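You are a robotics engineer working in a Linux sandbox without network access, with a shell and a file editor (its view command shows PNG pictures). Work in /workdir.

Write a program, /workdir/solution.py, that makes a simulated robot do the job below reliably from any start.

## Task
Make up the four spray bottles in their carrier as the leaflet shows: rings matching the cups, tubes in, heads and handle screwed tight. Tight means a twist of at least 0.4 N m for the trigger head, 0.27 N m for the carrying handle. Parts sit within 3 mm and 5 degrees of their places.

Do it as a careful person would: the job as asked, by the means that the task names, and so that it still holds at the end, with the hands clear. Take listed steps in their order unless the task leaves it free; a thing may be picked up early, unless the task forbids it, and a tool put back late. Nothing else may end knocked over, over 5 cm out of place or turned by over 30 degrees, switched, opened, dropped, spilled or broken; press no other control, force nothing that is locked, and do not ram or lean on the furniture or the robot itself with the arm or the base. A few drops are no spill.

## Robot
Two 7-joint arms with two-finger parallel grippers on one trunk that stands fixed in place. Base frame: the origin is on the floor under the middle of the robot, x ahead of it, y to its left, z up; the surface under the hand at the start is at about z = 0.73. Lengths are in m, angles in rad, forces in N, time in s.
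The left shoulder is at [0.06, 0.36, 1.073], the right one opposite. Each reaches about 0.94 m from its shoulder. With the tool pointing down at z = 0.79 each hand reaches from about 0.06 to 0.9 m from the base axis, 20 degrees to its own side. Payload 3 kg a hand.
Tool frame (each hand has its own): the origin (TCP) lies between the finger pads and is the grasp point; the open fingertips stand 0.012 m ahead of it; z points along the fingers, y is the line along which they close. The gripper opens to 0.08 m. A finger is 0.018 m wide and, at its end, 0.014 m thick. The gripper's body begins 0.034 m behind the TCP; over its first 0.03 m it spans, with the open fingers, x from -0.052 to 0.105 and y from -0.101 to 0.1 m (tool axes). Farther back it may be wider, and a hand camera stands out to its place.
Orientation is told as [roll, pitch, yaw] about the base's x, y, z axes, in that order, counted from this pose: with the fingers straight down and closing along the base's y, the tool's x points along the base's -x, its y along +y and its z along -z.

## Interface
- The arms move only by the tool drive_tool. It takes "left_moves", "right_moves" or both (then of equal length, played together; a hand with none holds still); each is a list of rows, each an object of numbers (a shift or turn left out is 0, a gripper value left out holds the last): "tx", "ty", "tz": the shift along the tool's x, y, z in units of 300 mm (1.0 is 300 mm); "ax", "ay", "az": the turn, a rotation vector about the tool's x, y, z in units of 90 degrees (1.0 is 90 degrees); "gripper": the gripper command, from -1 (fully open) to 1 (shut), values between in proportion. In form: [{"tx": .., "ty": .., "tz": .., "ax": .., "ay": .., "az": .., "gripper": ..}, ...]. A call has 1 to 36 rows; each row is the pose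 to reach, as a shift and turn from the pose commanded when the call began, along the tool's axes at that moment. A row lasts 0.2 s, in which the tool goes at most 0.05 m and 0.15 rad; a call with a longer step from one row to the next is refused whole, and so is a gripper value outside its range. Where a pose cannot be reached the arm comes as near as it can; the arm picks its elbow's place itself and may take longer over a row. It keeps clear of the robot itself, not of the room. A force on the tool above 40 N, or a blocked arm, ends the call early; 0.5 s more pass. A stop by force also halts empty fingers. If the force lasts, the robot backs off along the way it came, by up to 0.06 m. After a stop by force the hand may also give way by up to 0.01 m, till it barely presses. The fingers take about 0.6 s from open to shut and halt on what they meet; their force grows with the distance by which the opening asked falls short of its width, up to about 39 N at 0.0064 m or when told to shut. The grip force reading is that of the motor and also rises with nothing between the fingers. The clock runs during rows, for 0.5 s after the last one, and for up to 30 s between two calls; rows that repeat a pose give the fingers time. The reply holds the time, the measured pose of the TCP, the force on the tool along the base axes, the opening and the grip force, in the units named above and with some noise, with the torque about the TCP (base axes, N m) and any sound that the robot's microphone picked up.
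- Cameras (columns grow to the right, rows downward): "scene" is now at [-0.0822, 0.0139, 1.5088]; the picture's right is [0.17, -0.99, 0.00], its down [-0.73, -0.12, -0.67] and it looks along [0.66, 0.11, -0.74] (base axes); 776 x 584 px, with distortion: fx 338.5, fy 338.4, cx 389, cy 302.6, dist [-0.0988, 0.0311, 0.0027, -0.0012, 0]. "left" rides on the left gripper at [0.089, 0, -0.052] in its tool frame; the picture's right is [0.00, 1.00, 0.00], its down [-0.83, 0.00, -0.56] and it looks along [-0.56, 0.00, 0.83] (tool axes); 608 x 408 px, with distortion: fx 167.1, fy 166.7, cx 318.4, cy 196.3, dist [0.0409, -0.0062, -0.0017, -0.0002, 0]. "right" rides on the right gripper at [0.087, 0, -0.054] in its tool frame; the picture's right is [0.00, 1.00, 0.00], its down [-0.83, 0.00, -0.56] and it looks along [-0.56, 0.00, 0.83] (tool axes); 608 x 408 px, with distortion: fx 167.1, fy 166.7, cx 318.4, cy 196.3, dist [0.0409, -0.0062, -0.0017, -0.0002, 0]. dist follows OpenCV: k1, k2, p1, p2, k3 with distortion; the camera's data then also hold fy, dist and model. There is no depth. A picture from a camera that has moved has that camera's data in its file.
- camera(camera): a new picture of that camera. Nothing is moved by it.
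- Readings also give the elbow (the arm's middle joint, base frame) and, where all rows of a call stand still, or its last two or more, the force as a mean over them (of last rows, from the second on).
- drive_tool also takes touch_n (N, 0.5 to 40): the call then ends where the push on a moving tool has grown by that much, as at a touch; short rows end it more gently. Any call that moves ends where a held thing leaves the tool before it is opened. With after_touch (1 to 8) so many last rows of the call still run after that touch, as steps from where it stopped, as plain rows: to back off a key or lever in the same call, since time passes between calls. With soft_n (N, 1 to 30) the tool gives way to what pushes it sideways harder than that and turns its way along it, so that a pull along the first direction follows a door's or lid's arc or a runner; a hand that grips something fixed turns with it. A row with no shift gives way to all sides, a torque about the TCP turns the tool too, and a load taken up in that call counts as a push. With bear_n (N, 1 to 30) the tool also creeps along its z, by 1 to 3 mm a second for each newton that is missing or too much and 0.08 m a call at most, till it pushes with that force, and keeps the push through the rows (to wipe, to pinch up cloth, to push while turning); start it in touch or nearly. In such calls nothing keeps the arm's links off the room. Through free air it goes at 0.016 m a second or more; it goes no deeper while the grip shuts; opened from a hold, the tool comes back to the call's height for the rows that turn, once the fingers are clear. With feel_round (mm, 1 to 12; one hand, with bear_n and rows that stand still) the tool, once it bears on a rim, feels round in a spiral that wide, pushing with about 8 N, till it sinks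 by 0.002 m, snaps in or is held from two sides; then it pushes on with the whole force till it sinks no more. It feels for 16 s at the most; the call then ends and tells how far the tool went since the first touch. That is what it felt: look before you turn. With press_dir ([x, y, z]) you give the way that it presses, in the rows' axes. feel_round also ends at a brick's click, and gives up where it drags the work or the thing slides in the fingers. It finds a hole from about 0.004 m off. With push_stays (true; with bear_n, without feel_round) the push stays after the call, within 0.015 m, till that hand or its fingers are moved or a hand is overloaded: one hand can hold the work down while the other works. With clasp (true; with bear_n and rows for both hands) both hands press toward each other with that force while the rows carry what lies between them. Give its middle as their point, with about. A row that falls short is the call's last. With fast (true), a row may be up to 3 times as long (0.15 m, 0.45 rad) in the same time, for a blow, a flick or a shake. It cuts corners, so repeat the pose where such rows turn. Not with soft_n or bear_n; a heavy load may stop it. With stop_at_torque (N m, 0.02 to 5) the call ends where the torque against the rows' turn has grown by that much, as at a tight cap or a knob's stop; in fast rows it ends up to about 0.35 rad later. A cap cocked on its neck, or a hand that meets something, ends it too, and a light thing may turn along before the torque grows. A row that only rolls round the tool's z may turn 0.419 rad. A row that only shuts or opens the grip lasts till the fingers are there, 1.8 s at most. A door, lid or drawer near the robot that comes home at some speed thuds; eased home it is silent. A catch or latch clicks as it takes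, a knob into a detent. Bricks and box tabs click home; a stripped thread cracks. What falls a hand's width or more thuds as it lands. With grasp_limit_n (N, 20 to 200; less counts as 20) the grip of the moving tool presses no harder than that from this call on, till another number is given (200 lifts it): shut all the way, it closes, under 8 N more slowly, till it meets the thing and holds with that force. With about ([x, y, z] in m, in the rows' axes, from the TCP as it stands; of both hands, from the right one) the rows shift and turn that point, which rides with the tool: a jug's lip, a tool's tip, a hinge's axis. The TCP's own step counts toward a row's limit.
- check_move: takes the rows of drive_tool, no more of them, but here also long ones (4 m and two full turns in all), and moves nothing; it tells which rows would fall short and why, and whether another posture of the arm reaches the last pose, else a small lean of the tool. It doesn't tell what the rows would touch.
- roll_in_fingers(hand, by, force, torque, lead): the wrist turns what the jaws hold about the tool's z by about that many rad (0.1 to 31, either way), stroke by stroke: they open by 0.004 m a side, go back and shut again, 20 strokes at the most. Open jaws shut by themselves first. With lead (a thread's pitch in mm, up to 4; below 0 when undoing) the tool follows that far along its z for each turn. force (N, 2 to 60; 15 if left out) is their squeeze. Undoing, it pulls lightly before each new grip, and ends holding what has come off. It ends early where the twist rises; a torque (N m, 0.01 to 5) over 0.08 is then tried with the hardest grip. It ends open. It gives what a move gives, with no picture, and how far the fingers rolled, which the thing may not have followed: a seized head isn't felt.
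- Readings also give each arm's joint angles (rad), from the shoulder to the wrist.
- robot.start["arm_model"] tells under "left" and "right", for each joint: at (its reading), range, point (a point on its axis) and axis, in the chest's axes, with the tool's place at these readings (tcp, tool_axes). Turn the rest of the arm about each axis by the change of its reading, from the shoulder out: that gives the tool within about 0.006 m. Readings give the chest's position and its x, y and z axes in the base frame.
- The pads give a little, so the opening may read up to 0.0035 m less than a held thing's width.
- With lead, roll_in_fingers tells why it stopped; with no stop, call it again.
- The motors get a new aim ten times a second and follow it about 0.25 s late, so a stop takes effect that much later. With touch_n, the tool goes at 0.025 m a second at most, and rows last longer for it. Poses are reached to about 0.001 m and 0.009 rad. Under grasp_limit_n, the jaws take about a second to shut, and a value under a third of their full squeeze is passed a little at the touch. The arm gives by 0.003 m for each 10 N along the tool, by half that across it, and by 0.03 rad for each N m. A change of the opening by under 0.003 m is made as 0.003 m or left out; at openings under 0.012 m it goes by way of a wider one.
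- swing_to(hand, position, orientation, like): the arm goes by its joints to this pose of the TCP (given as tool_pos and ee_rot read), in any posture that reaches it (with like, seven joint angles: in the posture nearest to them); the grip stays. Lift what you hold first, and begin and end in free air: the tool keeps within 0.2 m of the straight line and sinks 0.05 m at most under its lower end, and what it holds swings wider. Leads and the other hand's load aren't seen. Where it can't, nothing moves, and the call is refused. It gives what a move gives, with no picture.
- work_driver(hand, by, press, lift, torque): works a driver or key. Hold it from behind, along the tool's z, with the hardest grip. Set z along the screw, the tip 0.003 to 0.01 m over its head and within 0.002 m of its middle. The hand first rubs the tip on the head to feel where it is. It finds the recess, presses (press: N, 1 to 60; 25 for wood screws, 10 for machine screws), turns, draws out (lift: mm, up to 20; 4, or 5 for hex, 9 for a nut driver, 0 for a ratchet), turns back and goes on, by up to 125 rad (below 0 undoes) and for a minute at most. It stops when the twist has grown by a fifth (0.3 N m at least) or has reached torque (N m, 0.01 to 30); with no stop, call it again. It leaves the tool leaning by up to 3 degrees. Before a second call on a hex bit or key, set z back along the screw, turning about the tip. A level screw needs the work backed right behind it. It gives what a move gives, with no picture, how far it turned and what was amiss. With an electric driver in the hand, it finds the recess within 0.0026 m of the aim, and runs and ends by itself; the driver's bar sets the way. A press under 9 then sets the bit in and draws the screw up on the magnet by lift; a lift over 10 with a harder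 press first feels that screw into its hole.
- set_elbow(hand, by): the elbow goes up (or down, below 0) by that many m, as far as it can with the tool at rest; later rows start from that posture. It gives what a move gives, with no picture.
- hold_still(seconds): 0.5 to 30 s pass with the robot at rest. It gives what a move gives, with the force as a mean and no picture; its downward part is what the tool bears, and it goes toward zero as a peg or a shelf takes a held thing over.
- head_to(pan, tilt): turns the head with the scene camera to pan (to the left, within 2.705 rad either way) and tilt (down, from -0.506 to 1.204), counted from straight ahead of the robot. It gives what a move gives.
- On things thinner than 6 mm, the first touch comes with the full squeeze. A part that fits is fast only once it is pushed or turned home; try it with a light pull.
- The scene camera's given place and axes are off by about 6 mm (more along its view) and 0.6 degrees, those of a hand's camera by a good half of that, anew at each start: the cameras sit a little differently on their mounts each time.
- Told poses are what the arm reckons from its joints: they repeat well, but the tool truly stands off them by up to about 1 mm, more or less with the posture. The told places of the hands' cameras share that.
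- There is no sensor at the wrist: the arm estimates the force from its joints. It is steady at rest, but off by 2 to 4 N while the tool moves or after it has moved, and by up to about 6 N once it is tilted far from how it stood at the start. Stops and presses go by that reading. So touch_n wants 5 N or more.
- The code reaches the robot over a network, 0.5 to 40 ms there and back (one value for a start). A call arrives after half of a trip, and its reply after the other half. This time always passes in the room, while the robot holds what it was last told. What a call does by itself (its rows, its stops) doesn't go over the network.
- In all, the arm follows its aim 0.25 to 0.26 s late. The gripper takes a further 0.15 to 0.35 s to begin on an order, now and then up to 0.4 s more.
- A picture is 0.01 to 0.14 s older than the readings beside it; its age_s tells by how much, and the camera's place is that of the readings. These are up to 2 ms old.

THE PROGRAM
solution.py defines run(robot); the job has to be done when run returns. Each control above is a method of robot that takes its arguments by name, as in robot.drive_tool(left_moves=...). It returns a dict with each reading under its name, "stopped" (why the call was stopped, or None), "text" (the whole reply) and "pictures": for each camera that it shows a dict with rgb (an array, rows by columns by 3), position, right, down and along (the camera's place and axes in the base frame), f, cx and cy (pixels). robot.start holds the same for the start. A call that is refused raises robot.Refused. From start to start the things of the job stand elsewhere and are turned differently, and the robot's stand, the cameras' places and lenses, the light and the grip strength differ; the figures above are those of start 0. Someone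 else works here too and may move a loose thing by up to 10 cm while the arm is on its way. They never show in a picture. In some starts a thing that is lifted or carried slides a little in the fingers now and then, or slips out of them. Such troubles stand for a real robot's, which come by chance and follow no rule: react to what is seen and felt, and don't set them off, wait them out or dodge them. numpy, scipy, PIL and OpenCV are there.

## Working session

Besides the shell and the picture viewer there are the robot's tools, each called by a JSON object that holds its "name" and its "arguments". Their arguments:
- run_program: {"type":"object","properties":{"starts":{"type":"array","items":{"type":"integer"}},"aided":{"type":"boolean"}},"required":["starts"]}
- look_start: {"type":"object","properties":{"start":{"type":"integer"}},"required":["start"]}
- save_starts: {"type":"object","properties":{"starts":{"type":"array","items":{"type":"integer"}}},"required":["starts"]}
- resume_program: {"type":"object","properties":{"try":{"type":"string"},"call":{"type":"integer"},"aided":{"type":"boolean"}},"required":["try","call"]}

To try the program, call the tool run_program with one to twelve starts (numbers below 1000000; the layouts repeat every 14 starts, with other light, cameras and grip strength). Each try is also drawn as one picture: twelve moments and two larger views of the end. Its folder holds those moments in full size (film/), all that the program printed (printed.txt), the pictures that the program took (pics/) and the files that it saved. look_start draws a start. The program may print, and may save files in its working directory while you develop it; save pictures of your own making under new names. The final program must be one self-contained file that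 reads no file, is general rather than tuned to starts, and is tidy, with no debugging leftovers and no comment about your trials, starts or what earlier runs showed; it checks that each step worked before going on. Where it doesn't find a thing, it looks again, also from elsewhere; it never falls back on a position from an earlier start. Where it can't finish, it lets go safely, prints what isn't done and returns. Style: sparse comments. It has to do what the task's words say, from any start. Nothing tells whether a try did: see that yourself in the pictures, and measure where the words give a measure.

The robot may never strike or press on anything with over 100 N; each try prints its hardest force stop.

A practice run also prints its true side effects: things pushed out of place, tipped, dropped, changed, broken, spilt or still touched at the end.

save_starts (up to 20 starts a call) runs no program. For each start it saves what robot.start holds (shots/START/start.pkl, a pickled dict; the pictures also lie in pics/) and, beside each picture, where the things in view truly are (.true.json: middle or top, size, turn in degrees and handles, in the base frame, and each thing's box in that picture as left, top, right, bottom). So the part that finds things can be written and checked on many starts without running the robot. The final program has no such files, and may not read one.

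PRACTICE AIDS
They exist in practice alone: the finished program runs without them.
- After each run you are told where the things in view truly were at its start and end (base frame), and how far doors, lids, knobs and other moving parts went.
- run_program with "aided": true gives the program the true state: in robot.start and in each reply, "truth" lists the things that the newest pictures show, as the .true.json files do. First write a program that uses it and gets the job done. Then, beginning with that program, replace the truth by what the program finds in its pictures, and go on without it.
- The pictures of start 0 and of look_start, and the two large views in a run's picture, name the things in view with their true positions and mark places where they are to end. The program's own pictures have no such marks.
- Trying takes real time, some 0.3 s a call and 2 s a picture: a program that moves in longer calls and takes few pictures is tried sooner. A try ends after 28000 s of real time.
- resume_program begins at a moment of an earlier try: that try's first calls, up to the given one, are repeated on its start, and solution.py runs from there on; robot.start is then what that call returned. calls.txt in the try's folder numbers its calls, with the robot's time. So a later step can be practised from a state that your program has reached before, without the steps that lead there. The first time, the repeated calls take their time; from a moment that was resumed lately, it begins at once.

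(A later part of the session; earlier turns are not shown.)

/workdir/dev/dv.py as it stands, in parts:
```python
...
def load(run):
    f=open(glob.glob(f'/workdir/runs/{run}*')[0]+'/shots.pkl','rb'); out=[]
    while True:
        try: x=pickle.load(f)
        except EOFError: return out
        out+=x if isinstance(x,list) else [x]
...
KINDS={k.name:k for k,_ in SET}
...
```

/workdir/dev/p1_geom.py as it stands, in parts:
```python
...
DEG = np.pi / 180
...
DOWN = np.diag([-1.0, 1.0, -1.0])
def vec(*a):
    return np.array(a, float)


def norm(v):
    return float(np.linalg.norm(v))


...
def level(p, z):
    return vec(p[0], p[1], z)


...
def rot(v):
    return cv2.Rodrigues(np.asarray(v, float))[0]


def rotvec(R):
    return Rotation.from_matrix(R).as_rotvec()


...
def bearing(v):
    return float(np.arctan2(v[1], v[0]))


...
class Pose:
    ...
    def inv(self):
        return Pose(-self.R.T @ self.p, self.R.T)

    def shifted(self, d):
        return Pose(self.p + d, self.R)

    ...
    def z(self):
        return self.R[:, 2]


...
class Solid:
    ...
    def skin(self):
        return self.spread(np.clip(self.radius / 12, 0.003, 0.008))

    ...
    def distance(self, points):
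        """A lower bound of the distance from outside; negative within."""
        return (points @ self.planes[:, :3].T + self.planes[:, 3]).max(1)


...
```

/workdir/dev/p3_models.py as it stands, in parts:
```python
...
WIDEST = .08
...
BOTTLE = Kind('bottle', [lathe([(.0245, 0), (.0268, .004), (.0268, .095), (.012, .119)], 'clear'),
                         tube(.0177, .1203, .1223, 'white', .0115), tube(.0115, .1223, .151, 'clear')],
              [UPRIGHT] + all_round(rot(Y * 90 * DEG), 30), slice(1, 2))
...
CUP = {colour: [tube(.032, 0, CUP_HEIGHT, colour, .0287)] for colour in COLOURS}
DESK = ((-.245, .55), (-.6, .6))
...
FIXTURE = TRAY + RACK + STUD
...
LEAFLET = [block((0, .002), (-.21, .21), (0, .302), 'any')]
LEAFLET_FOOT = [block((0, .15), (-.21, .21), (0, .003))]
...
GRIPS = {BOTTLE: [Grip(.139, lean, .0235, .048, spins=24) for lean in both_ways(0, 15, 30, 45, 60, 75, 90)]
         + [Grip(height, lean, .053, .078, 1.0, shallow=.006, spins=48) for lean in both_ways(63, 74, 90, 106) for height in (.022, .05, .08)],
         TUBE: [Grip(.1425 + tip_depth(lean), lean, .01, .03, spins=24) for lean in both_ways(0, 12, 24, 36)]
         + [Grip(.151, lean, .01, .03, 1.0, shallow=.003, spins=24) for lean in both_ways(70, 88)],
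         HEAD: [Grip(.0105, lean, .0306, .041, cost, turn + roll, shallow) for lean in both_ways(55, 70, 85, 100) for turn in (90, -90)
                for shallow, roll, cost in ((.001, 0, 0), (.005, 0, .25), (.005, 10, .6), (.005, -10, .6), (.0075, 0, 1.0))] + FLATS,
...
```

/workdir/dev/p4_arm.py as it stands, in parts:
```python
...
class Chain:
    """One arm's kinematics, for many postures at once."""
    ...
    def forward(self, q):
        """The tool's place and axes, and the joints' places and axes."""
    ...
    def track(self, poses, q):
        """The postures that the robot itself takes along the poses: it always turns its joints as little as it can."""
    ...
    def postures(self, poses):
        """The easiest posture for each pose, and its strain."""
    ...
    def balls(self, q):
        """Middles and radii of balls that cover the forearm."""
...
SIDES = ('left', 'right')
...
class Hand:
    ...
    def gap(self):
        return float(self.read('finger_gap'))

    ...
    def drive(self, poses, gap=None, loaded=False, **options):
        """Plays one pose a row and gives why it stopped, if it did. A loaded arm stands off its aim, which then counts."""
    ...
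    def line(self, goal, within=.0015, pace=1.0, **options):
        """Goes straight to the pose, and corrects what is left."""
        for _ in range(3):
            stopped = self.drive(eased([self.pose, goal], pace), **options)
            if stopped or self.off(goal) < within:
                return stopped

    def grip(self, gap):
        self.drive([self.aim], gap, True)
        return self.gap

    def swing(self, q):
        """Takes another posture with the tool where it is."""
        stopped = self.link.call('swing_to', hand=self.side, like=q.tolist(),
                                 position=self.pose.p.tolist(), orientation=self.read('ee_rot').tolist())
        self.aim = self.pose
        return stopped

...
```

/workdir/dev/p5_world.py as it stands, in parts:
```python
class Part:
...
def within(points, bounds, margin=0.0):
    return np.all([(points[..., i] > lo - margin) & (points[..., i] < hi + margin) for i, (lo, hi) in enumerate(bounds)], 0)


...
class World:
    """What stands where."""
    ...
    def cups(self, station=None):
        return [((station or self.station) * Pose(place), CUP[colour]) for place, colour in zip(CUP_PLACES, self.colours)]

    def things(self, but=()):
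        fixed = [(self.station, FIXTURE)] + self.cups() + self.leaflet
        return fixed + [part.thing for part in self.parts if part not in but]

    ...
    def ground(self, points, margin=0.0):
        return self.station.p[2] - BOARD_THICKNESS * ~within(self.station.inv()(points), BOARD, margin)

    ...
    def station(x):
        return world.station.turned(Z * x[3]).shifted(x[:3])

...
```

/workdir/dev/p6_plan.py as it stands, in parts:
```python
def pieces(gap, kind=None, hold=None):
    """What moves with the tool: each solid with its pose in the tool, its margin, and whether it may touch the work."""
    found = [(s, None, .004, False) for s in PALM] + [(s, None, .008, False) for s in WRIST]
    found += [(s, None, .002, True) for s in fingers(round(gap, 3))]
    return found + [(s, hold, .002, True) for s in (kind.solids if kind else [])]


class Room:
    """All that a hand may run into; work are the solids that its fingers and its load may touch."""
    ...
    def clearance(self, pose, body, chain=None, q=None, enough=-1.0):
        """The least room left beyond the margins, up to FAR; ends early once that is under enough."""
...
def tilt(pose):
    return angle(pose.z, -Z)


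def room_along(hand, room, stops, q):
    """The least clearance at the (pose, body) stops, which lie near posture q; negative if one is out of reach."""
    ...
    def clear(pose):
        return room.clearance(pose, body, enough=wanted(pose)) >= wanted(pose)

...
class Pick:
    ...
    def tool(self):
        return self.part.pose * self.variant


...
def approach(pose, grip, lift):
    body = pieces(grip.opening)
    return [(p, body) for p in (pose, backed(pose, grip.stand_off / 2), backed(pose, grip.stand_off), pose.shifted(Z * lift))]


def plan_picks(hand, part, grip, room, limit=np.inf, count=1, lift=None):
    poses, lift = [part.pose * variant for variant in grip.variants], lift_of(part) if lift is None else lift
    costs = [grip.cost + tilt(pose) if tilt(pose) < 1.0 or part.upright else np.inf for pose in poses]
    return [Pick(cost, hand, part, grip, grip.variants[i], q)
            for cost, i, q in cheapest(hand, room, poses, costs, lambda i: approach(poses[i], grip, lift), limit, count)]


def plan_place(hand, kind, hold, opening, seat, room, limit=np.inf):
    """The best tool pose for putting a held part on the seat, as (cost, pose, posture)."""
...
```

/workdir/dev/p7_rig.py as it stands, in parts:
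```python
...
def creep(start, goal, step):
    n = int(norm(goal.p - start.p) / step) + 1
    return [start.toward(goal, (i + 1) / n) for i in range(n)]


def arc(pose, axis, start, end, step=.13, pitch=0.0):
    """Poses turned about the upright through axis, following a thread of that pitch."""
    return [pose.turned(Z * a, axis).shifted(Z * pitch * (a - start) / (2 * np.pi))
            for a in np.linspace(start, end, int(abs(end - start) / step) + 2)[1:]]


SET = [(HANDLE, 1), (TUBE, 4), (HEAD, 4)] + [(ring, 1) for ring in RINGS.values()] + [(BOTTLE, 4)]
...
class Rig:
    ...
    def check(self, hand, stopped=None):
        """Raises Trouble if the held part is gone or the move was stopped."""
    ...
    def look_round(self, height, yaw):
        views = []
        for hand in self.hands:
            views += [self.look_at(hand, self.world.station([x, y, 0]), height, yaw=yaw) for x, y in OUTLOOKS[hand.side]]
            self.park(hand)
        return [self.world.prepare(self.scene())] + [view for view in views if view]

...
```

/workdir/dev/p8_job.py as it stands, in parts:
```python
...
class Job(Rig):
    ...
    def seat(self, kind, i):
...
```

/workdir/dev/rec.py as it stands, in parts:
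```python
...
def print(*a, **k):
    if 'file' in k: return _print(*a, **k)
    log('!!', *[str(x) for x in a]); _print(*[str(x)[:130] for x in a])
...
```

```bash
cd /workdir/dev; ls ../shots; cat w0.py | head -40; python3 -c "
from dv import *
W=pickle.load(open('worlds.pkl','rb'))
for n in W:
    st,lf,ps=W[n]; print(n,st[0],round(bearing(st[1][:,0])/DEG,1),'leaf',(lf[0][0]-st[0]).round(2),len(ps),[ (k[:3],(Pose(p,R)(KINDS[k].middle)-st[0]).round(2)[:2].tolist()) for k,p,R,s in ps if k=='bottle' and R[2,2]<.5])
"; grep -h "blocked" ../runs/024*/log.txt | cut -c1-200
```

```text
0
1
10
11
12
13
2
3
4
5
6
7
8
9
from dv import *
st=pickle.load(open(sorted(glob.glob('/workdir/shots/*/start.pkl'))[0],'rb'))
for side in ('left','right'):
    c=Chain(st['arm_model'][side],Pose(st['chest position'],np.transpose(st['chest axes'])))
    print(c.range.T); p,R,pts,ax=c.forward(np.array([[0,0,0,2.,0,1.14,0]])); print(p,R[0],'\n',np.c_[pts[0],ax[0]])
print(st['head pan, tilt'], st.keys())
0 [0.6393 0.0546 0.741 ] -0.1 leaf [ 0.18  0.03 -0.01] 17 [('bot', [0.23, 0.26])]
2 [0.5896 0.0541 0.741 ] -0.0 leaf [ 0.17  0.06 -0.01] 17 [('bot', [0.24, 0.37])]
3 [ 0.7407 -0.0444  0.741 ] -0.1 leaf [ 0.2  -0.02 -0.01] 17 []
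5 [0.6897 0.0061 0.741 ] -0.2 leaf [ 0.17 -0.06 -0.01] 17 []
6 [0.591  0.0553 0.741 ] -0.1 leaf [ 0.18  0.05 -0.01] 17 [('bot', [-0.07, 0.54])]
8 [0.4898 0.0043 0.741 ] 0.1 leaf [ 0.19 -0.   -0.01] 17 [('bot', [0.22, 0.49])]
10 [ 0.6394 -0.0444  0.741 ] -0.0 leaf [ 0.17 -0.07 -0.01] 17 [('bot', [-0.04, 0.54])]
12 [ 0.5896 -0.0941  0.741 ] 0.1 leaf [ 0.16 -0.04 -0.01] 17 [('bot', [-0.22, 0.52]), ('bot', [0.21, 0.27])]
13 [0.7403 0.005  0.741 ] 0.1 leaf [ 0.18 -0.04 -0.01] 17 [('bot', [-0.12, 0.54])]
[649 p91 t1222] !! tighten: trigger head at the red cup: the right hand was stopped: stopped in row 11 (right hand): the arm was blocked; the command
[717 p100 t1321] !! tighten: trigger head at the red cup: the right hand was stopped: stopped in row 12 (right hand): the arm was blocked; the command
[783 p109 t1421] !! tighten: trigger head at the red cup: the right hand was stopped: stopped in row 12 (right hand): the arm was blocked; the command
[847 p118 t1519] !! tighten: trigger head at the red cup: the right hand was stopped: stopped in row 12 (right hand): the arm was blocked; the command
[909 p127 t1612] !! tighten: trigger head at the red cup: the right hand was stopped: stopped in row 12 (right hand): the arm was blocked; the command
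[985 p137 t1739] !! fit: trigger head at the yellow cup: the right hand was stopped: stopped in row 3 (right hand): the arm was blocked; the commanded
[1118 p151 t1994] !! the nozzle stays as it is: the right hand was stopped: stopped in row 20 (right hand): the arm was blocked (forearm on something outside); the commanded pose
[1142 p154 t2031] !! screw handle: handle: the right hand was stopped: stopped in row 4 (right hand): the arm was blocked; the commanded pose is now th
[1302 p169 t2352] !! the hands are not clear: the right hand was stopped: stopped in row 20 (right hand): the arm was blocked; the commanded pose is now the measured one
[694 p93 t1300] !! fit: trigger head at the yellow cup: the right hand was stopped: stopped in row 21 (right hand): the arm was blocked; the commande
```

```bash
cd /workdir/dev; cat > z1.py <<'E'
from dv import *
W=pickle.load(open('worlds.pkl','rb'))
def first_state(run):
    f=open(glob.glob(f'/workdir/runs/{run}*')[0]+'/shots.pkl','rb')
    for i in range(30):
        p=pickle.load(f)
        s=p.get('state')
        if s and len(s['parts'])==17: return s
for n,run in ((1,'020_start1'),(4,'021_start4'),(7,'021_start7'),(9,'024_start9'),(11,'021_start11'),(0,'024_start0'),(2,'024_start2'),(3,'024_start3'),(5,'024_start5'),(8,'024_start8')):
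    s=first_state(run)
    if not s: print('none',n); continue
    W[n]=(s['station'],s['leaflet'],[(k,p,R,st) for k,(p,R),st in s['parts']])
for n in sorted(W):
    st,lf,ps=W[n]; print(n,st[0],[ (k[:3],(Pose(p,R)(KINDS[k].middle)-st[0]).round(2)[:2].tolist()) for k,p,R,s in ps if k=='bottle' and R[2,2]<.5],set(s for *_,s in ps))
pickle.dump(W,open('worlds.pkl','wb'))
import matplotlib; 
E
python3 z1.py 2>&1 | tail -20
```

```text
Traceback (most recent call last):
  File "/workdir/dev/z1.py", line 10, in <module>
    s=first_state(run)
  File "/workdir/dev/z1.py", line 6, in first_state
    p=pickle.load(f)
EOFError: Ran out of input
```

```bash
cd /workdir/dev; sed -i 's/        p=pickle.load(f)/        try: p=pickle.load(f)\n        except EOFError: break\n        last=p/' z1.py; sed -i 's/import matplotlib; //' z1.py; python3 z1.py 2>&1 | tail -20; ls ../runs | tr '\n' ' '; ls ../runs/021_start4 ../runs/021_start7
```

```text
none 7
none 3
0 [0.6395 0.0546 0.741 ] [('bot', [0.23, 0.26])] {'home', 'loose'}
1 [0.6394 0.0557 0.741 ] [] {'home', 'loose'}
2 [0.5896 0.054  0.741 ] [('bot', [0.24, 0.37])] {'home', 'loose'}
3 [ 0.7407 -0.0444  0.741 ] [] {'home', 'loose'}
4 [0.64   0.0055 0.741 ] [] {'home', 'loose'}
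5 [0.6906 0.0052 0.741 ] [] {'home', 'loose'}
6 [0.591  0.0553 0.741 ] [('bot', [-0.07, 0.54])] {'home', 'loose'}
8 [0.4897 0.0048 0.741 ] [('bot', [0.22, 0.49])] {'home', 'loose'}
9 [ 0.5904 -0.0942  0.741 ] [] {'home', 'loose'}
10 [ 0.6394 -0.0444  0.741 ] [('bot', [-0.04, 0.54])] {'home', 'loose'}
11 [ 0.6393 -0.0442  0.741 ] [('bot', [-0.13, 0.54])] {'home', 'loose'}
12 [ 0.5896 -0.0941  0.741 ] [('bot', [-0.22, 0.52]), ('bot', [0.21, 0.27])] {'home', 'loose'}
13 [0.7403 0.005  0.741 ] [('bot', [-0.12, 0.54])] {'home', 'loose'}
002_start1 003_start1 004_start1 005_start1 006_start1 007_start1 008_start1 009_start1 010_start1 011_start1 012_start1 013_start1 014_start1 015_start1 016_start1 017_start1 018_start0 018_start2 018_start3 019_start19 019_start20 019_start22 019_start24 019_start26 019_start27 020_start1 021_start10 021_start11 021_start4 021_start7 021_start8 021_start9 022_start3 022_start8 023_start3 023_start8 024_start0 024_start2 024_start3 024_start5 024_start8 024_start9 ../runs/021_start4:
calls.txt
film
film.png
log.txt
pics
printed.txt
shots.pkl
solution.py
states.pkl

../runs/021_start7:
calls.txt
film
film.png
log.txt
pics
printed.txt
shots.pkl
solution.py
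```

```bash
cd /workdir; cut -c1-170 runs/021_start7/log.txt | tail -12; cat runs/021_start7/printed.txt | head; grep -A18 -e "--- 7$" dev/things.txt | cut -c1-100; grep "stands\|found" runs/024_start3/log.txt | head -30 | cut -c1-140
```

```text
[13 p4 t22] calibrated left [ 0.0042 -0.0028 -0.0028 -0.0027  0.0064 -0.0037] [0.5409 0.0549 0.7409] 0.8629
[22 p7 t40] calibrated right [ 0.0005 -0.0014 -0.0053  0.002   0.0027  0.0051] [0.5399 0.0551 0.7414] 0.8797
[24 p7 t46] !! stopping: moving the right hand: stopped in row 12 (right hand): the arm was blocked; the commanded pose is now the measured one
[26 p7 t47] !! not done: everything
[26 p7 t47] end cpu 2 wall 52
stopping: moving the right hand: stopped in row 12 (right hand): the arm was blocked; the commanded pose is now the meas
not done: everything
--- 7
   blue neck ring [0.484, 0.421, 0.747] [0.042, 0.042, 0.013] -44.0 0 {}
   clear bottle [0.364, 0.361, 0.816] [0.054, 0.054, 0.15] 170.0 0 {}
   clear bottle [0.489, 0.23, 0.816] [0.054, 0.054, 0.15] -41.0 0 {}
   clear bottle [0.61, 0.24, 0.816] [0.054, 0.054, 0.15] -90.0 0 {}
   clear bottle [0.774, 0.374, 0.757] [0.054, 0.054, 0.15] 87.0 90 {}
   dip tube [0.63, -0.307, 0.818] [0.023, 0.023, 0.154] -90.0 0 {}
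   dip tube [0.631, -0.253, 0.818] [0.023, 0.023, 0.154] -90.0 0 {}
   dip tube [0.631, -0.197, 0.818] [0.023, 0.023, 0.154] -90.0 0 {}
   dip tube [0.631, -0.143, 0.818] [0.023, 0.023, 0.154] -90.0 1 {}
   green neck ring [0.406, 0.075, 0.747] [0.042, 0.042, 0.013] -91.0 0 {}
   red neck ring [0.33, 0.17, 0.747] [0.042, 0.042, 0.013] 108.0 0 {}
   trigger head [0.333, -0.002, 0.753] [0.079, 0.032, 0.06] -83.0 102 {}
   trigger head [0.348, -0.111, 0.754] [0.079, 0.032, 0.06] 49.0 99 {}
   trigger head [0.479, -0.142, 0.754] [0.079, 0.032, 0.06] -20.0 99 {}
   trigger head [0.501, -0.4, 0.748] [0.079, 0.032, 0.06] -176.0 86 {}
   yellow neck ring [0.414, 0.5, 0.743] [0.042, 0.042, 0.013] -97.0 18 {}
--- 8
   blue neck ring [0.412, 0.237, 0.747] [0.042, 0.042, 0.013] 160.0 0 {}
[51 p14 t72] stands handle home [-0.0015  0.0007 -0.0001] 0.6985
[51 p14 t72] stands dip tube home [ 0.0004 -0.0005  0.0008] 0.2356
[51 p14 t72] stands dip tube home [-0.0003  0.001   0.0006] 0.3125
[51 p14 t72] stands dip tube home [0.0004 0.0002 0.0003] 0.4046
[51 p14 t72] stands dip tube home [ 0.001  -0.0005  0.0003] 0.3333
[51 p14 t72] found dip tube loose [ 0.62   -0.466   0.7501] [-0.9032  0.4063  0.1381] 0.4743 0.1538
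[51 p14 t72] found trigger head loose [ 0.5386 -0.4254  0.7551] [ 0.0029 -0.9903 -0.1392] 0.5777 0.8259
[51 p14 t72] found trigger head loose [ 0.7533 -0.3326  0.755 ] [ 0.5619 -0.8172 -0.1286] 0.5599 0.821
[51 p14 t72] found trigger head loose [ 0.5518 -0.095   0.7557] [-0.9873  0.0482 -0.1511] 0.615 0.6746
[51 p14 t72] found trigger head loose [ 0.6623 -0.4505  0.7552] [-0.8878  0.4427 -0.1261] 0.6015 0.6936
[51 p14 t72] found blue ring loose [0.5119 0.2382 0.7453] [-0.382  -0.0218  0.9239] 0.7902 0.801
[51 p14 t72] found green ring loose [0.6632 0.2829 0.7484] [ 0.0273 -0.0082  0.9996] 0.8023 0.8592
[51 p14 t72] found red ring loose [0.7368 0.1567 0.7492] [ 0.0405 -0.0242  0.9989] 0.903 0.8973
[51 p14 t72] found yellow ring loose [0.6669 0.3589 0.7478] [ 0.0095 -0.0266  0.9996] 0.6422 0.6458
[51 p14 t72] found bottle loose [0.905  0.2453 0.8061] [0.0013 0.0016 1.    ] 0.7073 0.5926
[51 p14 t72] found bottle loose [0.763  0.2818 0.817 ] [-0.0017  0.0003  1.    ] 0.6851 0.6469
[51 p14 t72] found bottle loose [0.8232 0.1011 0.817 ] [0.0011 0.0026 1.    ] 0.5786 0.5284
[51 p14 t72] found bottle loose [0.5231 0.0588 0.8171] [-0.0044 -0.0001  1.    ] 0.5239 0.5912
[75 p21 t104] stands handle home [-0.0002  0.0002 -0.0002] 0.7236
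[75 p21 t104] stands dip tube home [ 0.0007 -0.0008  0.0009] 0.2018
[75 p21 t104] stands dip tube home [0.0001 0.001  0.0008] 0.2843
[75 p21 t104] stands dip tube home [0.0005 0.0007 0.0007] 0.481
[75 p21 t104] stands dip tube home [0.0012 0.0003 0.0005] 0.4051
[75 p21 t104] found dip tube loose [0.9117 0.2611 0.807 ] [-0.0007 -0.0004  1.    ] 0.522 0.1253
[75 p21 t104] found trigger head loose [ 0.5387 -0.4253  0.7553] [ 0.0022 -0.9895 -0.1448] 0.6405 0.8159
[75 p21 t104] found trigger head loose [ 0.7534 -0.3326  0.7552] [ 0.5611 -0.8178 -0.128 ] 0.5931 0.8094
[75 p21 t104] found trigger head loose [ 0.5518 -0.0951  0.7559] [-0.9885  0.0465 -0.1437] 0.6234 0.6937
[75 p21 t104] found trigger head loose [ 0.6624 -0.4505  0.7552] [-0.8893  0.4404 -0.1231] 0.6208 0.6964
[75 p21 t104] found blue ring loose [0.5122 0.2381 0.7456] [-0.4019 -0.0082  0.9157] 0.6642 0.7989
[75 p21 t104] found green ring loose [0.6632 0.2827 0.7485] [0.0191 0.0067 0.9998] 0.806 0.8292
```

```bash
cd /workdir/dev; cat > sim.py <<'E'
"""kinematic stand-in: runs the real Job with perception stubbed"""
from dv import *
import builtins
W=pickle.load(open('/workdir/dev/worlds.pkl','rb'))
VERB=[0]; CUR=[None]
def log(*a):
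    if VERB[0]: builtins.print('   [t%.0f]'%CUR[0].link.robot.t,*[round(float(x),4) if isinstance(x,(float,np.floating)) else x for x in a],flush=True)
import dv; dv.log=log
NOTES=[]
def note(*a):
    s='t%.0f '%CUR[0].link.robot.t+' '.join(str(x) for x in a); NOTES.append(s)
    if VERB[0]: builtins.print('!!',s,flush=True)
dv.print=note
class Fake:
    class Refused(Exception): pass
    def __init__(s,n):
        s.start=pickle.load(open(f'/workdir/shots/{n%14}/start.pkl','rb')); st=s.start
        s.ch={k:Chain(st['arm_model'][k],Pose(st['chest position'],np.transpose(st['chest axes']))) for k in SIDES}
        s.q={k:np.array(st[k+'_joint angles'],float) for k in SIDES}; s.gap=dict.fromkeys(SIDES,.08); s.t=0; s.tw=0; s.worst=(1,)
        s.start=dict(st,**s.reading())
    def fk(s,k):
        p,R,_,_=s.ch[k].forward(s.q[k][None]); return Pose(p[0],R[0])
    def reading(s,stopped=None,text=''):
        r=dict(t=s.t,stopped=stopped,text=text)
        for k in SIDES:
            P=s.fk(k); both=all(g<.06 for g in s.gap.values())
            r.update({k+'_tool_pos':P.p,k+'_ee_rot':Rotation.from_matrix(P.R@DOWN.T).as_euler('xyz'),k+'_joint angles':s.q[k].copy(),k+'_finger_gap':s.gap[k],k+'_ft_force':np.zeros(3),
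                      k+'_torque':vec(0,0,(1 if s.gap[k]<.03 else -1)*1.2*(both and s.tw<-.6))})
        return r
    def poses(s,k,rows):
        P=s.fk(k); return [P*Pose(vec(r['tx'],r['ty'],r['tz'])*.3,rot(vec(r['ax'],r['ay'],r['az'])*np.pi/2)) for r in rows]
    def drive_tool(s,left_moves=None,right_moves=None,touch_n=None,**o):
        k='left' if left_moves else 'right'; rows=left_moves or right_moves; job=CUR[0]; hand=job.hands[k=='right']
        ps=s.poses(k,rows); prev=s.fk(k)
        if len(rows)>36: raise s.Refused('rows')
        for a,b in zip([prev]+ps,ps):
            w=rotvec(a.R.T@b.R); roll=norm(w[:2])<1e-3 and norm(a.p-b.p)<1e-4
            if norm(a.p-b.p)>.0505 or norm(w)>(.42 if roll else .152): raise s.Refused('step %.3f %.3f'%(norm(a.p-b.p),norm(w)))
            s.t+=max(.2,norm(a.p-b.p)/.025 if touch_n else 0)
            if all(g<.06 for g in s.gap.values()): s.tw+=rotvec(b.R@a.R.T)[2]
        qs=s.ch[k].track(ps,s.q[k]); s.q[k]=qs[-1]; s.t+=.7
        if job.world and job.audit:
            room=Room(job.world); care,job.world.care=job.world.care,0
            c=min(room.clearance(p,(),s.ch[k],q) for p,q in list(zip(ps,qs))[::2]); job.world.care=care
            s.worst=min(s.worst,(round(c,4),k,job.tag))
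        if 'gripper' in rows[-1]:
            g=(1-rows[-1]['gripper'])/2*.08; s.t+=.7*(len(rows)==1)
            s.gap[k]=max(g,hand.taken.grip.width) if hand.taken else g
        short=norm(s.fk(k).p-ps[-1].p)>.004
        if short: note('SHORT',k,ps[-1].p,qs[-1].round(2))
        return s.reading(None,'out of reach' if short else '')
    def check_move(s,left_moves=None,right_moves=None):
        k='left' if left_moves else 'right'; ps=s.poses(k,left_moves or right_moves); s.t+=.1
        qs=s.ch[k].track(ps,s.q[k]); p=s.ch[k].forward(qs)[0]
        return dict(text='short' if max(norm(a-b.p) for a,b in zip(p,ps))>.004 else 'fine')
    def swing_to(s,hand,like,position,orientation):
        P=Pose(position,Rotation.from_euler('xyz',orientation).as_matrix()@DOWN); q=s.ch[hand].track([P]*3,np.array(like))[-1]
        s.q[hand]=q; s.t+=1.4; return s.reading()
    def hold_still(s,seconds): s.t+=seconds; return s.reading()
    def head_to(s,**k): s.t+=1; return s.reading()
def drop(world,part,at,rng,lying=True,reach=.06):
    room=Room(world,but=[part]); kind=part.kind
    for i in range(400):
        rests=[r for r in kind.rests if (r.z[2]<.7)==lying] or kind.rests
        p=at+rng.normal(0,reach*(.3+i/200),3); p[2]=0; pose=rests[rng.integers(len(rests))].shifted(p); sk=pose(kind.skin)
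        g=world.ground(sk,.002)
        if np.ptp(g)>0 or not within(world.station.inv()(sk),DESK,-.004).all(): continue
        pose=pose.shifted(Z*g[0])
        if room.tree.query(pose(kind.skin))[0].min()>.006 and min(s.distance(P.inv()(pose(kind.skin[::7]))).min() for P,ss in world.things([part]) for s in ss)>.002: return pose
def layout(n):
    st,lf,ps=W[n%14 if n%14 in W else 8]; rng=np.random.default_rng(n)
    w=World(Pose(*st),['blue','green','red','yellow'])
    w.leaflet=[(Pose(*lf[0]),LEAFLET),(Pose(*lf[1]),LEAFLET_FOOT)]
    w.parts=[Part(KINDS[k],Pose(p,R),s) for k,p,R,s in ps]
    if n%14 not in W or n>=14:
        m=rng.choice(list(W)); S=Pose(*W[m][0]); own=w.station if n%14 in W else w.station.shifted([.05,.05,0])
        w.leaflet=[((own*w.station.inv())*p,x) for p,x in w.leaflet]; w.station=own
        w.parts=[Part(KINDS[k],own*S.inv()*Pose(p,R),s) for k,p,R,s in W[m][2]]
        w.leaflet=[(own*S.inv()*Pose(*p),x) for p,x in zip(W[m][1],(LEAFLET,LEAFLET_FOOT))]
        for p in w.parts:
            if p.state=='loose' and n>=14: p.pose=drop(w,p,p.middle,rng,not p.upright,.04) or p.pose
    return w
class Sim(Job):
    audit=True; tag=''; slips=0; LAST=999
    def __init__(s,n,slips=0):
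        CUR[0]=s; NOTES.clear(); super().__init__(Fake(n)); s.n=n; s.rng=np.random.default_rng(n+1000); s.slips=slips; s.lost=[]; s.total=0; s.times=[]
    def find_bearings(s):
        for hand in s.hands:
            hand.line(Pose(level(hand.pose.p, max(1.15, hand.pose.p[2])), DOWN), .01, gap=WIDEST); hand.line(hand.rest, .01); hand.swing(hand.rest_joints)
        s.world=layout(s.n); s.world.prepare=lambda v:v; s.link.robot.t+=35
    def look(s,hand): return 1
    def scene(s): return 1
    def survey(s,seats=()):
        keep=list(s.world.parts)
        if not s.first: s.world.parts=[p for p in keep if p.state=='home']
        v=s.look_round(.36,0); s.first=1
        if len(v)<7: note('views',len(v))
        s.world.parts=keep+s.lost; s.lost=[]
    def confirm(s,hand,part): pass
    def pick_up(s,pick):
        super().pick_up(pick); hand=pick.hand
        if s.rng.random()<s.slips:
            part=hand.load; part.pose=drop(s.world,part,part.middle,s.rng); part.state='loose'; s.lost.append(part); s.link.robot.gap[hand.side]=0; hand.taken,t=None,hand.taken; hand.grip(0); hand.taken=t
            note('drop',part.kind.name,s.world.station.inv()(part.middle).round(2),part.pose.z.round(1)); s.check(hand)
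    def sight(s,hand,seat,tool): return tool
    def insert(s,hand,seat,tool):
        s.line(hand,tool.shifted(Z*(seat.entry+.004)),.0006,.3); hand.drive(creep(hand.pose,tool,.004),touch_n=7); return True
    def turn_till_tight(s,hand,axis,end):
        end=max(end,-1425*DEG-s.total); hand.drive(arc(hand.pose,axis,0,end,.06)); s.total+=end; return s.total<-1424*DEG
    def take(s,step,kind,i):
        s.tag=f'{step.__name__} {kind.name} {i}'; log('===',s.tag); t=s.link.robot.t; s.link.robot.tw=0
        if len(s.times)>=s.LAST: raise Enough
        try: super().take(step,kind,i)
        finally: s.times.append((s.tag,s.link.robot.t-t))
class Enough(BaseException): pass
def go(n,slips=0,last=999):
    t=time.time(); job=Sim(n,slips); job.LAST=last; dv.Job=lambda robot: job
    try: run(job.link.robot)
    except Enough: pass
    by={}
    for tag,d in job.times: k=tag.split()[0]; by[k]=by.get(k,0)+round(d)
    builtins.print(f'L{n} t{job.link.robot.t:.0f} cpu{time.time()-t:.0f} worst{job.link.robot.worst}',by); 
    for x in NOTES: x.endswith(' done') or builtins.print('     ',x[:170])
    sys.stdout.flush(); return job
if __name__=='__main__':
    import warnings; warnings.simplefilter('ignore')
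    VERB[0]=int(os.environ.get('V',0))
    for n in sys.argv[1].split(','): go(int(n),float(os.environ.get('SLIP',0)),int(os.environ.get('LAST',999)))
E
(timeout 560 python3 sim.py 0,2 > /tmp/a.txt 2>&1 &  timeout 560 python3 sim.py 3,8 > /tmp/b.txt 2>&1; wait); cat /tmp/a.txt /tmp/b.txt
```

```text
L0 t339 cpu56 worst(0.03, 'left', '') {'fit': 78}
      t148 fit: bottle at the red cup: the left hand finds no way
      t183 fit: bottle at the red cup: no hand can take one
      t209 fit: bottle at the red cup: no hand can take one
      t235 fit: bottle at the red cup: no hand can take one
      t261 fit: bottle at the red cup: no hand can take one
      t287 fit: bottle at the red cup: no hand can take one
      t313 fit: bottle at the red cup: no hand can take one
      t339 fit: bottle at the red cup: no hand can take one
      t339 not done: fit: bottle at the red cup; fit: blue ring at the blue cup; fit: green ring at the green cup; fit: red ring at the red cup; fit: yellow ring at the yellow 
L2 t315 cpu51 worst(0.03, 'left', '') {'fit': 69}
      t138 fit: bottle at the red cup: no hand can take one
      t163 fit: bottle at the red cup: no hand can take one
      t188 fit: bottle at the red cup: no hand can take one
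      t213 fit: bottle at the red cup: no hand can take one
      t239 fit: bottle at the red cup: no hand can take one
      t264 fit: bottle at the red cup: no hand can take one
      t290 fit: bottle at the red cup: no hand can take one
      t315 fit: bottle at the red cup: no hand can take one
      t315 not done: fit: bottle at the red cup; fit: blue ring at the blue cup; fit: green ring at the green cup; fit: red ring at the red cup; fit: yellow ring at the yellow 
L3 t751 cpu228 worst(np.float64(0.0206), 'left', 'fit bottle 2') {'fit': 376, 'run_down': 78, 'tighten': 64}
      t549 tighten: trigger head at the blue cup: the right hand finds no way
      t564 views 4
      t604 tighten: trigger head at the blue cup: the left hand finds no way
      t625 tighten: trigger head at the blue cup: the left hand finds no way
      t651 tighten: trigger head at the blue cup: the left hand finds no way
      t676 tighten: trigger head at the blue cup: the left hand finds no way
      t701 tighten: trigger head at the blue cup: the left hand finds no way
      t726 tighten: trigger head at the blue cup: the left hand finds no way
      t751 tighten: trigger head at the blue cup: the left hand finds no way
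      t751 not done: tighten: trigger head at the blue cup; aim nozzle: trigger head at the blue cup; fit: trigger head at the green cup; run down: trigger head at the green cu
L8 t1803 cpu200 worst(np.float64(0.008), 'right', 'screw_handle handle 0') {'fit': 543, 'run_down': 308, 'tighten': 490, 'aim_nozzle': 125, 'screw_handle': 225}
      t1155 tighten: trigger head at the red cup: the head does not come tight
```

```bash
cd /workdir/dev; V=1 LAST=4 timeout 200 python3 sim.py 0 2>&1 | sed -n '/fit bottle 2/,$p' | head -20 | cut -c1-200
cat > z2.py <<'E'
from sim import *
import warnings; warnings.simplefilter('ignore')
n=int(sys.argv[1]); job=Sim(n); job.find_bearings(); w=job.world; h=job.hands[0]
b=[p for p in w.parts if p.kind is BOTTLE and not p.upright][0]
w.parts=[p for p in w.parts if p.kind is not BOTTLE or p is b]+[Part(BOTTLE,c[0],'fitted') for c in [w.cups()[i] for i in (0,1,3)]]
print(b.middle,b.pose.z,w.leaflet[0][0].p, w.leaflet[0][0].R[:,1])
room=Room(w,[b.thing])
for care in (1,.4):
  w.care=care
  for g in GRIPS[BOTTLE]:
    pk=plan_picks(h,b,g,room)
    poses=[b.pose*v for v in g.variants]; ok=[p for p in poses if tilt(p)<1]
    reach=[p for p in ok if np.isfinite(h.chain.postures([p])[1][0])]
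    pl=plan_place(h,BOTTLE,g.pose.inv(),g.opening,job.seat(BOTTLE,2),Room(w,job.seat(BOTTLE,2).work,but=[b]))
    if ok: print(care,g.lean,g.width,round(g.pose.p[2],3),'n',len(ok),'reach',len(reach),'best room',max([room_along(h,room,approach(p,g,.03),h.chain.postures([p])[0][0]) for p in reach]+[-9]),'pick',pk and round(pk[0].cost,2),'place',pl and round(pl[0],2))
E
python3 z2.py 2 | cut -c1-120
```

```text
   [t138] === fit bottle 2
   [t138] shift bottle [0.4286 0.2991 0.7678]
   [t138] track [ 0.1685  0.9862 -0.1793  1.2008  0.1811  0.9715 -0.1445] 0.03
   [t142] arrived [ 0.1699  0.9864 -0.1814  1.2007  0.1833  0.9717 -0.1455]
   [t142] room 0.0046 [ 0.1699  0.9864 -0.1814  1.2007  0.1833  0.9717 -0.1455] [ 0.0482  1.0936  0.      1.1515  0.      0.8981 -0.0619]
   [t145] at grip bottle [ 0. -0.  0.] None
   [t147] gap 0.053 0.053
!! t148 fit: bottle at the red cup: the left hand finds no way
   [t156] track [ 0.3649 -0.3189 -0.1564  2.4803 -0.0119  1.147   0.2265] 0.03
   [t160] arrived [ 0.3774 -0.3196 -0.1684  2.4803 -0.0158  1.147   0.2298]
   [t160] track [ 0.2813  0.2607 -0.2638  1.8023  0.0743  1.263  -0.0084] 0.03
   [t163] arrived [ 0.2861  0.261  -0.269   1.8023  0.0756  1.263  -0.0094]
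   [t164] elbow [ 0.2861  0.261  -0.269   1.8023  0.0756  1.263  -0.0094] [ 0.0409  0.2524 -0.      1.8028  0.0075  1.2607  0.0382] 0.0
   [t164] track [-0.1805  0.2006 -0.16    1.8809 -0.0278  1.2274 -0.3283] 0.03
   [t166] arrived [-0.181   0.2005 -0.1595  1.8809 -0.0279  1.2274 -0.3283]
   [t166] track [-0.0897 -1.01    0.0493  2.4916  0.042   1.6593 -0.0595] 0.03
   [t169] arrived [-0.0855 -1.0098  0.047   2.4916  0.04    1.6592 -0.0567]
   [t169] track [0.3418 0.1103 0.4167 2.0195 0.0825 1.1495 0.7204] 0.03
   [t172] arrived [0.3329 0.1108 0.4258 2.0195 0.0814 1.1494 0.7213]
   [t174] elbow [0.3329 0.1108 0.4258 2.0195 0.0814 1.1494 0.7213] [0.7462 0.1014 0.     2.0185 0.1294 1.1536 0.686 ] 0.0
[0.8308 0.4253 0.7563] [ 0.9992 -0.0387  0.0028] [0.7573 0.11   0.73  ] [0.0781 0.9969 0.    ]
1 -90 0.0235 0.139 n 7 reach 0 best room -9 pick [] place 1.34
1 -75 0.0235 0.139 n 7 reach 0 best room -9 pick [] place 1.16
1 -60 0.0235 0.139 n 7 reach 0 best room -9 pick [] place 0.97
1 -45 0.0235 0.139 n 5 reach 0 best room -9 pick [] place 0.73
1 45 0.0235 0.139 n 5 reach 0 best room -9 pick [] place 0.57
1 60 0.0235 0.139 n 7 reach 0 best room -9 pick [] place 0.93
1 75 0.0235 0.139 n 7 reach 0 best room -9 pick [] place 1.11
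1 90 0.0235 0.139 n 7 reach 0 best room -9 pick [] place 1.28
1 -106 0.053 0.02 n 15 reach 15 best room -8.272779549255149e-05 pick [] place []
1 -106 0.053 0.048 n 15 reach 15 best room -0.0013349216743516606 pick [] place []
1 -106 0.053 0.078 n 15 reach 15 best room -0.004141397793979637 pick [] place []
1 -90 0.053 0.022 n 15 reach 15 best room -0.007626560464641493 pick [] place []
1 -90 0.053 0.05 n 15 reach 13 best room -0.00017992019979930218 pick [] place []
1 -90 0.053 0.08 n 15 reach 9 best room -0.00825412712935343 pick [] place []
1 -74 0.053 0.024 n 15 reach 9 best room -0.003418227891408311 pick [] place []
1 -74 0.053 0.052 n 15 reach 0 best room -9 pick [] place []
1 -74 0.053 0.082 n 15 reach 0 best room -9 pick [] place []
1 -63 0.053 0.025 n 15 reach 0 best room -9 pick [] place []
1 -63 0.053 0.053 n 15 reach 0 best room -9 pick [] place []
1 -63 0.053 0.083 n 15 reach 0 best room -9 pick [] place 1.07
1 63 0.053 0.025 n 15 reach 0 best room -9 pick [] place []
1 63 0.053 0.053 n 15 reach 0 best room -9 pick [] place 1.03
1 63 0.053 0.083 n 15 reach 0 best room -9 pick [] place 1.0
1 74 0.053 0.024 n 15 reach 9 best room -0.0034182278914083215 pick [] place []
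1 74 0.053 0.052 n 15 reach 0 best room -9 pick [] place 1.19
1 74 0.053 0.082 n 15 reach 0 best room -9 pick [] place 1.12
1 90 0.053 0.022 n 15 reach 10 best room -0.008994566057921965 pick [] place []
1 90 0.053 0.05 n 15 reach 10 best room -0.008919636901265966 pick [] place []
1 90 0.053 0.08 n 15 reach 9 best room -0.008209489241184684 pick [] place 1.29
1 106 0.053 0.02 n 15 reach 8 best room -0.006246498392516536 pick [] place []
1 106 0.053 0.048 n 15 reach 9 best room -0.001312644515273853 pick [] place []
1 106 0.053 0.078 n 15 reach 9 best room -0.008844491563963969 pick [] place []
0.4 -90 0.0235 0.139 n 7 reach 0 best room -9 pick [] place 1.33
0.4 -75 0.0235 0.139 n 7 reach 0 best room -9 pick [] place 1.14
0.4 -60 0.0235 0.139 n 7 reach 0 best room -9 pick [] place 0.96
0.4 -45 0.0235 0.139 n 5 reach 0 best room -9 pick [] place 0.7
0.4 45 0.0235 0.139 n 5 reach 0 best room -9 pick [] place 0.55
0.4 60 0.0235 0.139 n 7 reach 0 best room -9 pick [] place 0.92
0.4 75 0.0235 0.139 n 7 reach 0 best room -9 pick [] place 1.09
0.4 90 0.0235 0.139 n 7 reach 0 best room -9 pick [] place 1.26
0.4 -106 0.053 0.02 n 15 reach 15 best room -0.0014735234118582797 pick [] place []
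0.4 -106 0.053 0.048 n 15 reach 15 best room -0.014296271639205207 pick [] place []
0.4 -106 0.053 0.078 n 15 reach 15 best room -0.004040230822508968 pick [] place []
0.4 -90 0.053 0.022 n 15 reach 15 best room -0.005226560464641493 pick [] place []
0.4 -90 0.053 0.05 n 15 reach 13 best room -0.004094154193712346 pick [] place []
0.4 -90 0.053 0.08 n 15 reach 9 best room -0.0034541271293534307 pick [] place []
0.4 -74 0.053 0.024 n 15 reach 9 best room -0.0010182278914083111 pick [] place []
0.4 -74 0.053 0.052 n 15 reach 0 best room -9 pick [] place []
0.4 -74 0.053 0.082 n 15 reach 0 best room -9 pick [] place []
0.4 -63 0.053 0.025 n 15 reach 0 best room -9 pick [] place []
0.4 -63 0.053 0.053 n 15 reach 0 best room -9 pick [] place []
0.4 -63 0.053 0.083 n 15 reach 0 best room -9 pick [] place 1.06
0.4 63 0.053 0.025 n 15 reach 0 best room -9 pick [] place 1.4
0.4 63 0.053 0.053 n 15 reach 0 best room -9 pick [] place 1.01
0.4 63 0.053 0.083 n 15 reach 0 best room -9 pick [] place 1.0
0.4 74 0.053 0.024 n 15 reach 9 best room -0.0010182278914083215 pick [] place []
0.4 74 0.053 0.052 n 15 reach 0 best room -9 pick [] place 1.16
0.4 74 0.053 0.082 n 15 reach 0 best room -9 pick [] place 1.11
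0.4 90 0.053 0.022 n 15 reach 10 best room -0.0058535502997364135 pick [] place []
0.4 90 0.053 0.05 n 15 reach 10 best room -0.004119636901265966 pick [] place 1.71
0.4 90 0.053 0.08 n 15 reach 9 best room -0.0034094892411846837 pick [] place 1.28
0.4 106 0.053 0.02 n 15 reach 8 best room -0.0014464983925165363 pick [] place []
0.4 106 0.053 0.048 n 15 reach 9 best room -0.015306867292373764 pick [] place []
0.4 106 0.053 0.078 n 15 reach 9 best room -0.004044491563963968 pick [] place []
```

```bash
cd /workdir/dev; cat > z3.py <<'E'
from sim import *
job=Sim(3); job.find_bearings(); w=job.world; h=job.hands[1]
room=job.room(h); print(len(room.points))
P=Pose(w.station.p+[-.1,-.2,.12],DOWN); q=h.chain.postures([P])[0][0]
t=time.time()
for i in range(200): room.clearance(P,pieces(.04),h.chain,q)
print((time.time()-t)/200)
t=time.time()
for i in range(200): h.chain.balls(q)
print((time.time()-t)/200)
t=time.time()
for i in range(200): room.clearance(P,(),h.chain,q)
print((time.time()-t)/200)
for p in ([.3,-.36,1.22],[.45,-.36,1.22],[.5,-.36,1.22],[.5,-.36,1.27],[.5,-.4,1.2],[.55,-.38,1.2]):
    q=h.chain.postures([Pose(p,DOWN)])[0][0]; print(p,q.round(2),h.chain.forward(q[None])[2][0,3].round(3))
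print(h.chain.range.T)
for k,_ in SET: print(k.name,len(k.skin))
print([len(s.skin) for s in FIXTURE],len(LEAFLET[0].skin),len(LEAFLET_FOOT[0].skin),len(CUP['red'][0].skin))
E
python3 z3.py
```

```text
56892
0.006655843257904053
0.00024924039840698245
0.0019679522514343263
[0.3, -0.36, 1.22] [-0.   -1.01 -0.    2.49 -0.    1.66 -0.  ] [-0.163 -0.359  1.311]
[0.45, -0.36, 1.22] [-0.   -0.53  0.    2.21  0.    1.46 -0.  ] [-0.029 -0.36   1.387]
[0.5, -0.36, 1.22] [-0.   -0.38  0.    2.08 -0.    1.44 -0.  ] [ 0.02  -0.36   1.397]
[0.5, -0.36, 1.27] [-0.   -0.36  0.    1.94 -0.    1.56 -0.  ] [ 0.027 -0.36   1.398]
[0.5, -0.4, 1.2] [-0.09 -0.37  0.    2.13 -0.    1.38 -0.09] [ 0.021 -0.356  1.397]
[0.55, -0.38, 1.2] [-0.04 -0.23  0.    1.99 -0.    1.38 -0.04] [ 0.07  -0.36   1.399]
[[-2.8623 -1.7279 -2.8623  0.1047 -2.8623 -0.576  -3.6477]
 [ 2.8623  1.7279  2.8623  3.0369  2.8623  3.1241  2.0769]]
handle 974
dip tube 331
trigger head 1683
blue ring 508
green ring 508
red ring 508
yellow ring 508
bottle 1606
[1458, 672, 543, 538, 50, 158, 162, 161, 164] 2067 1060 1484
```

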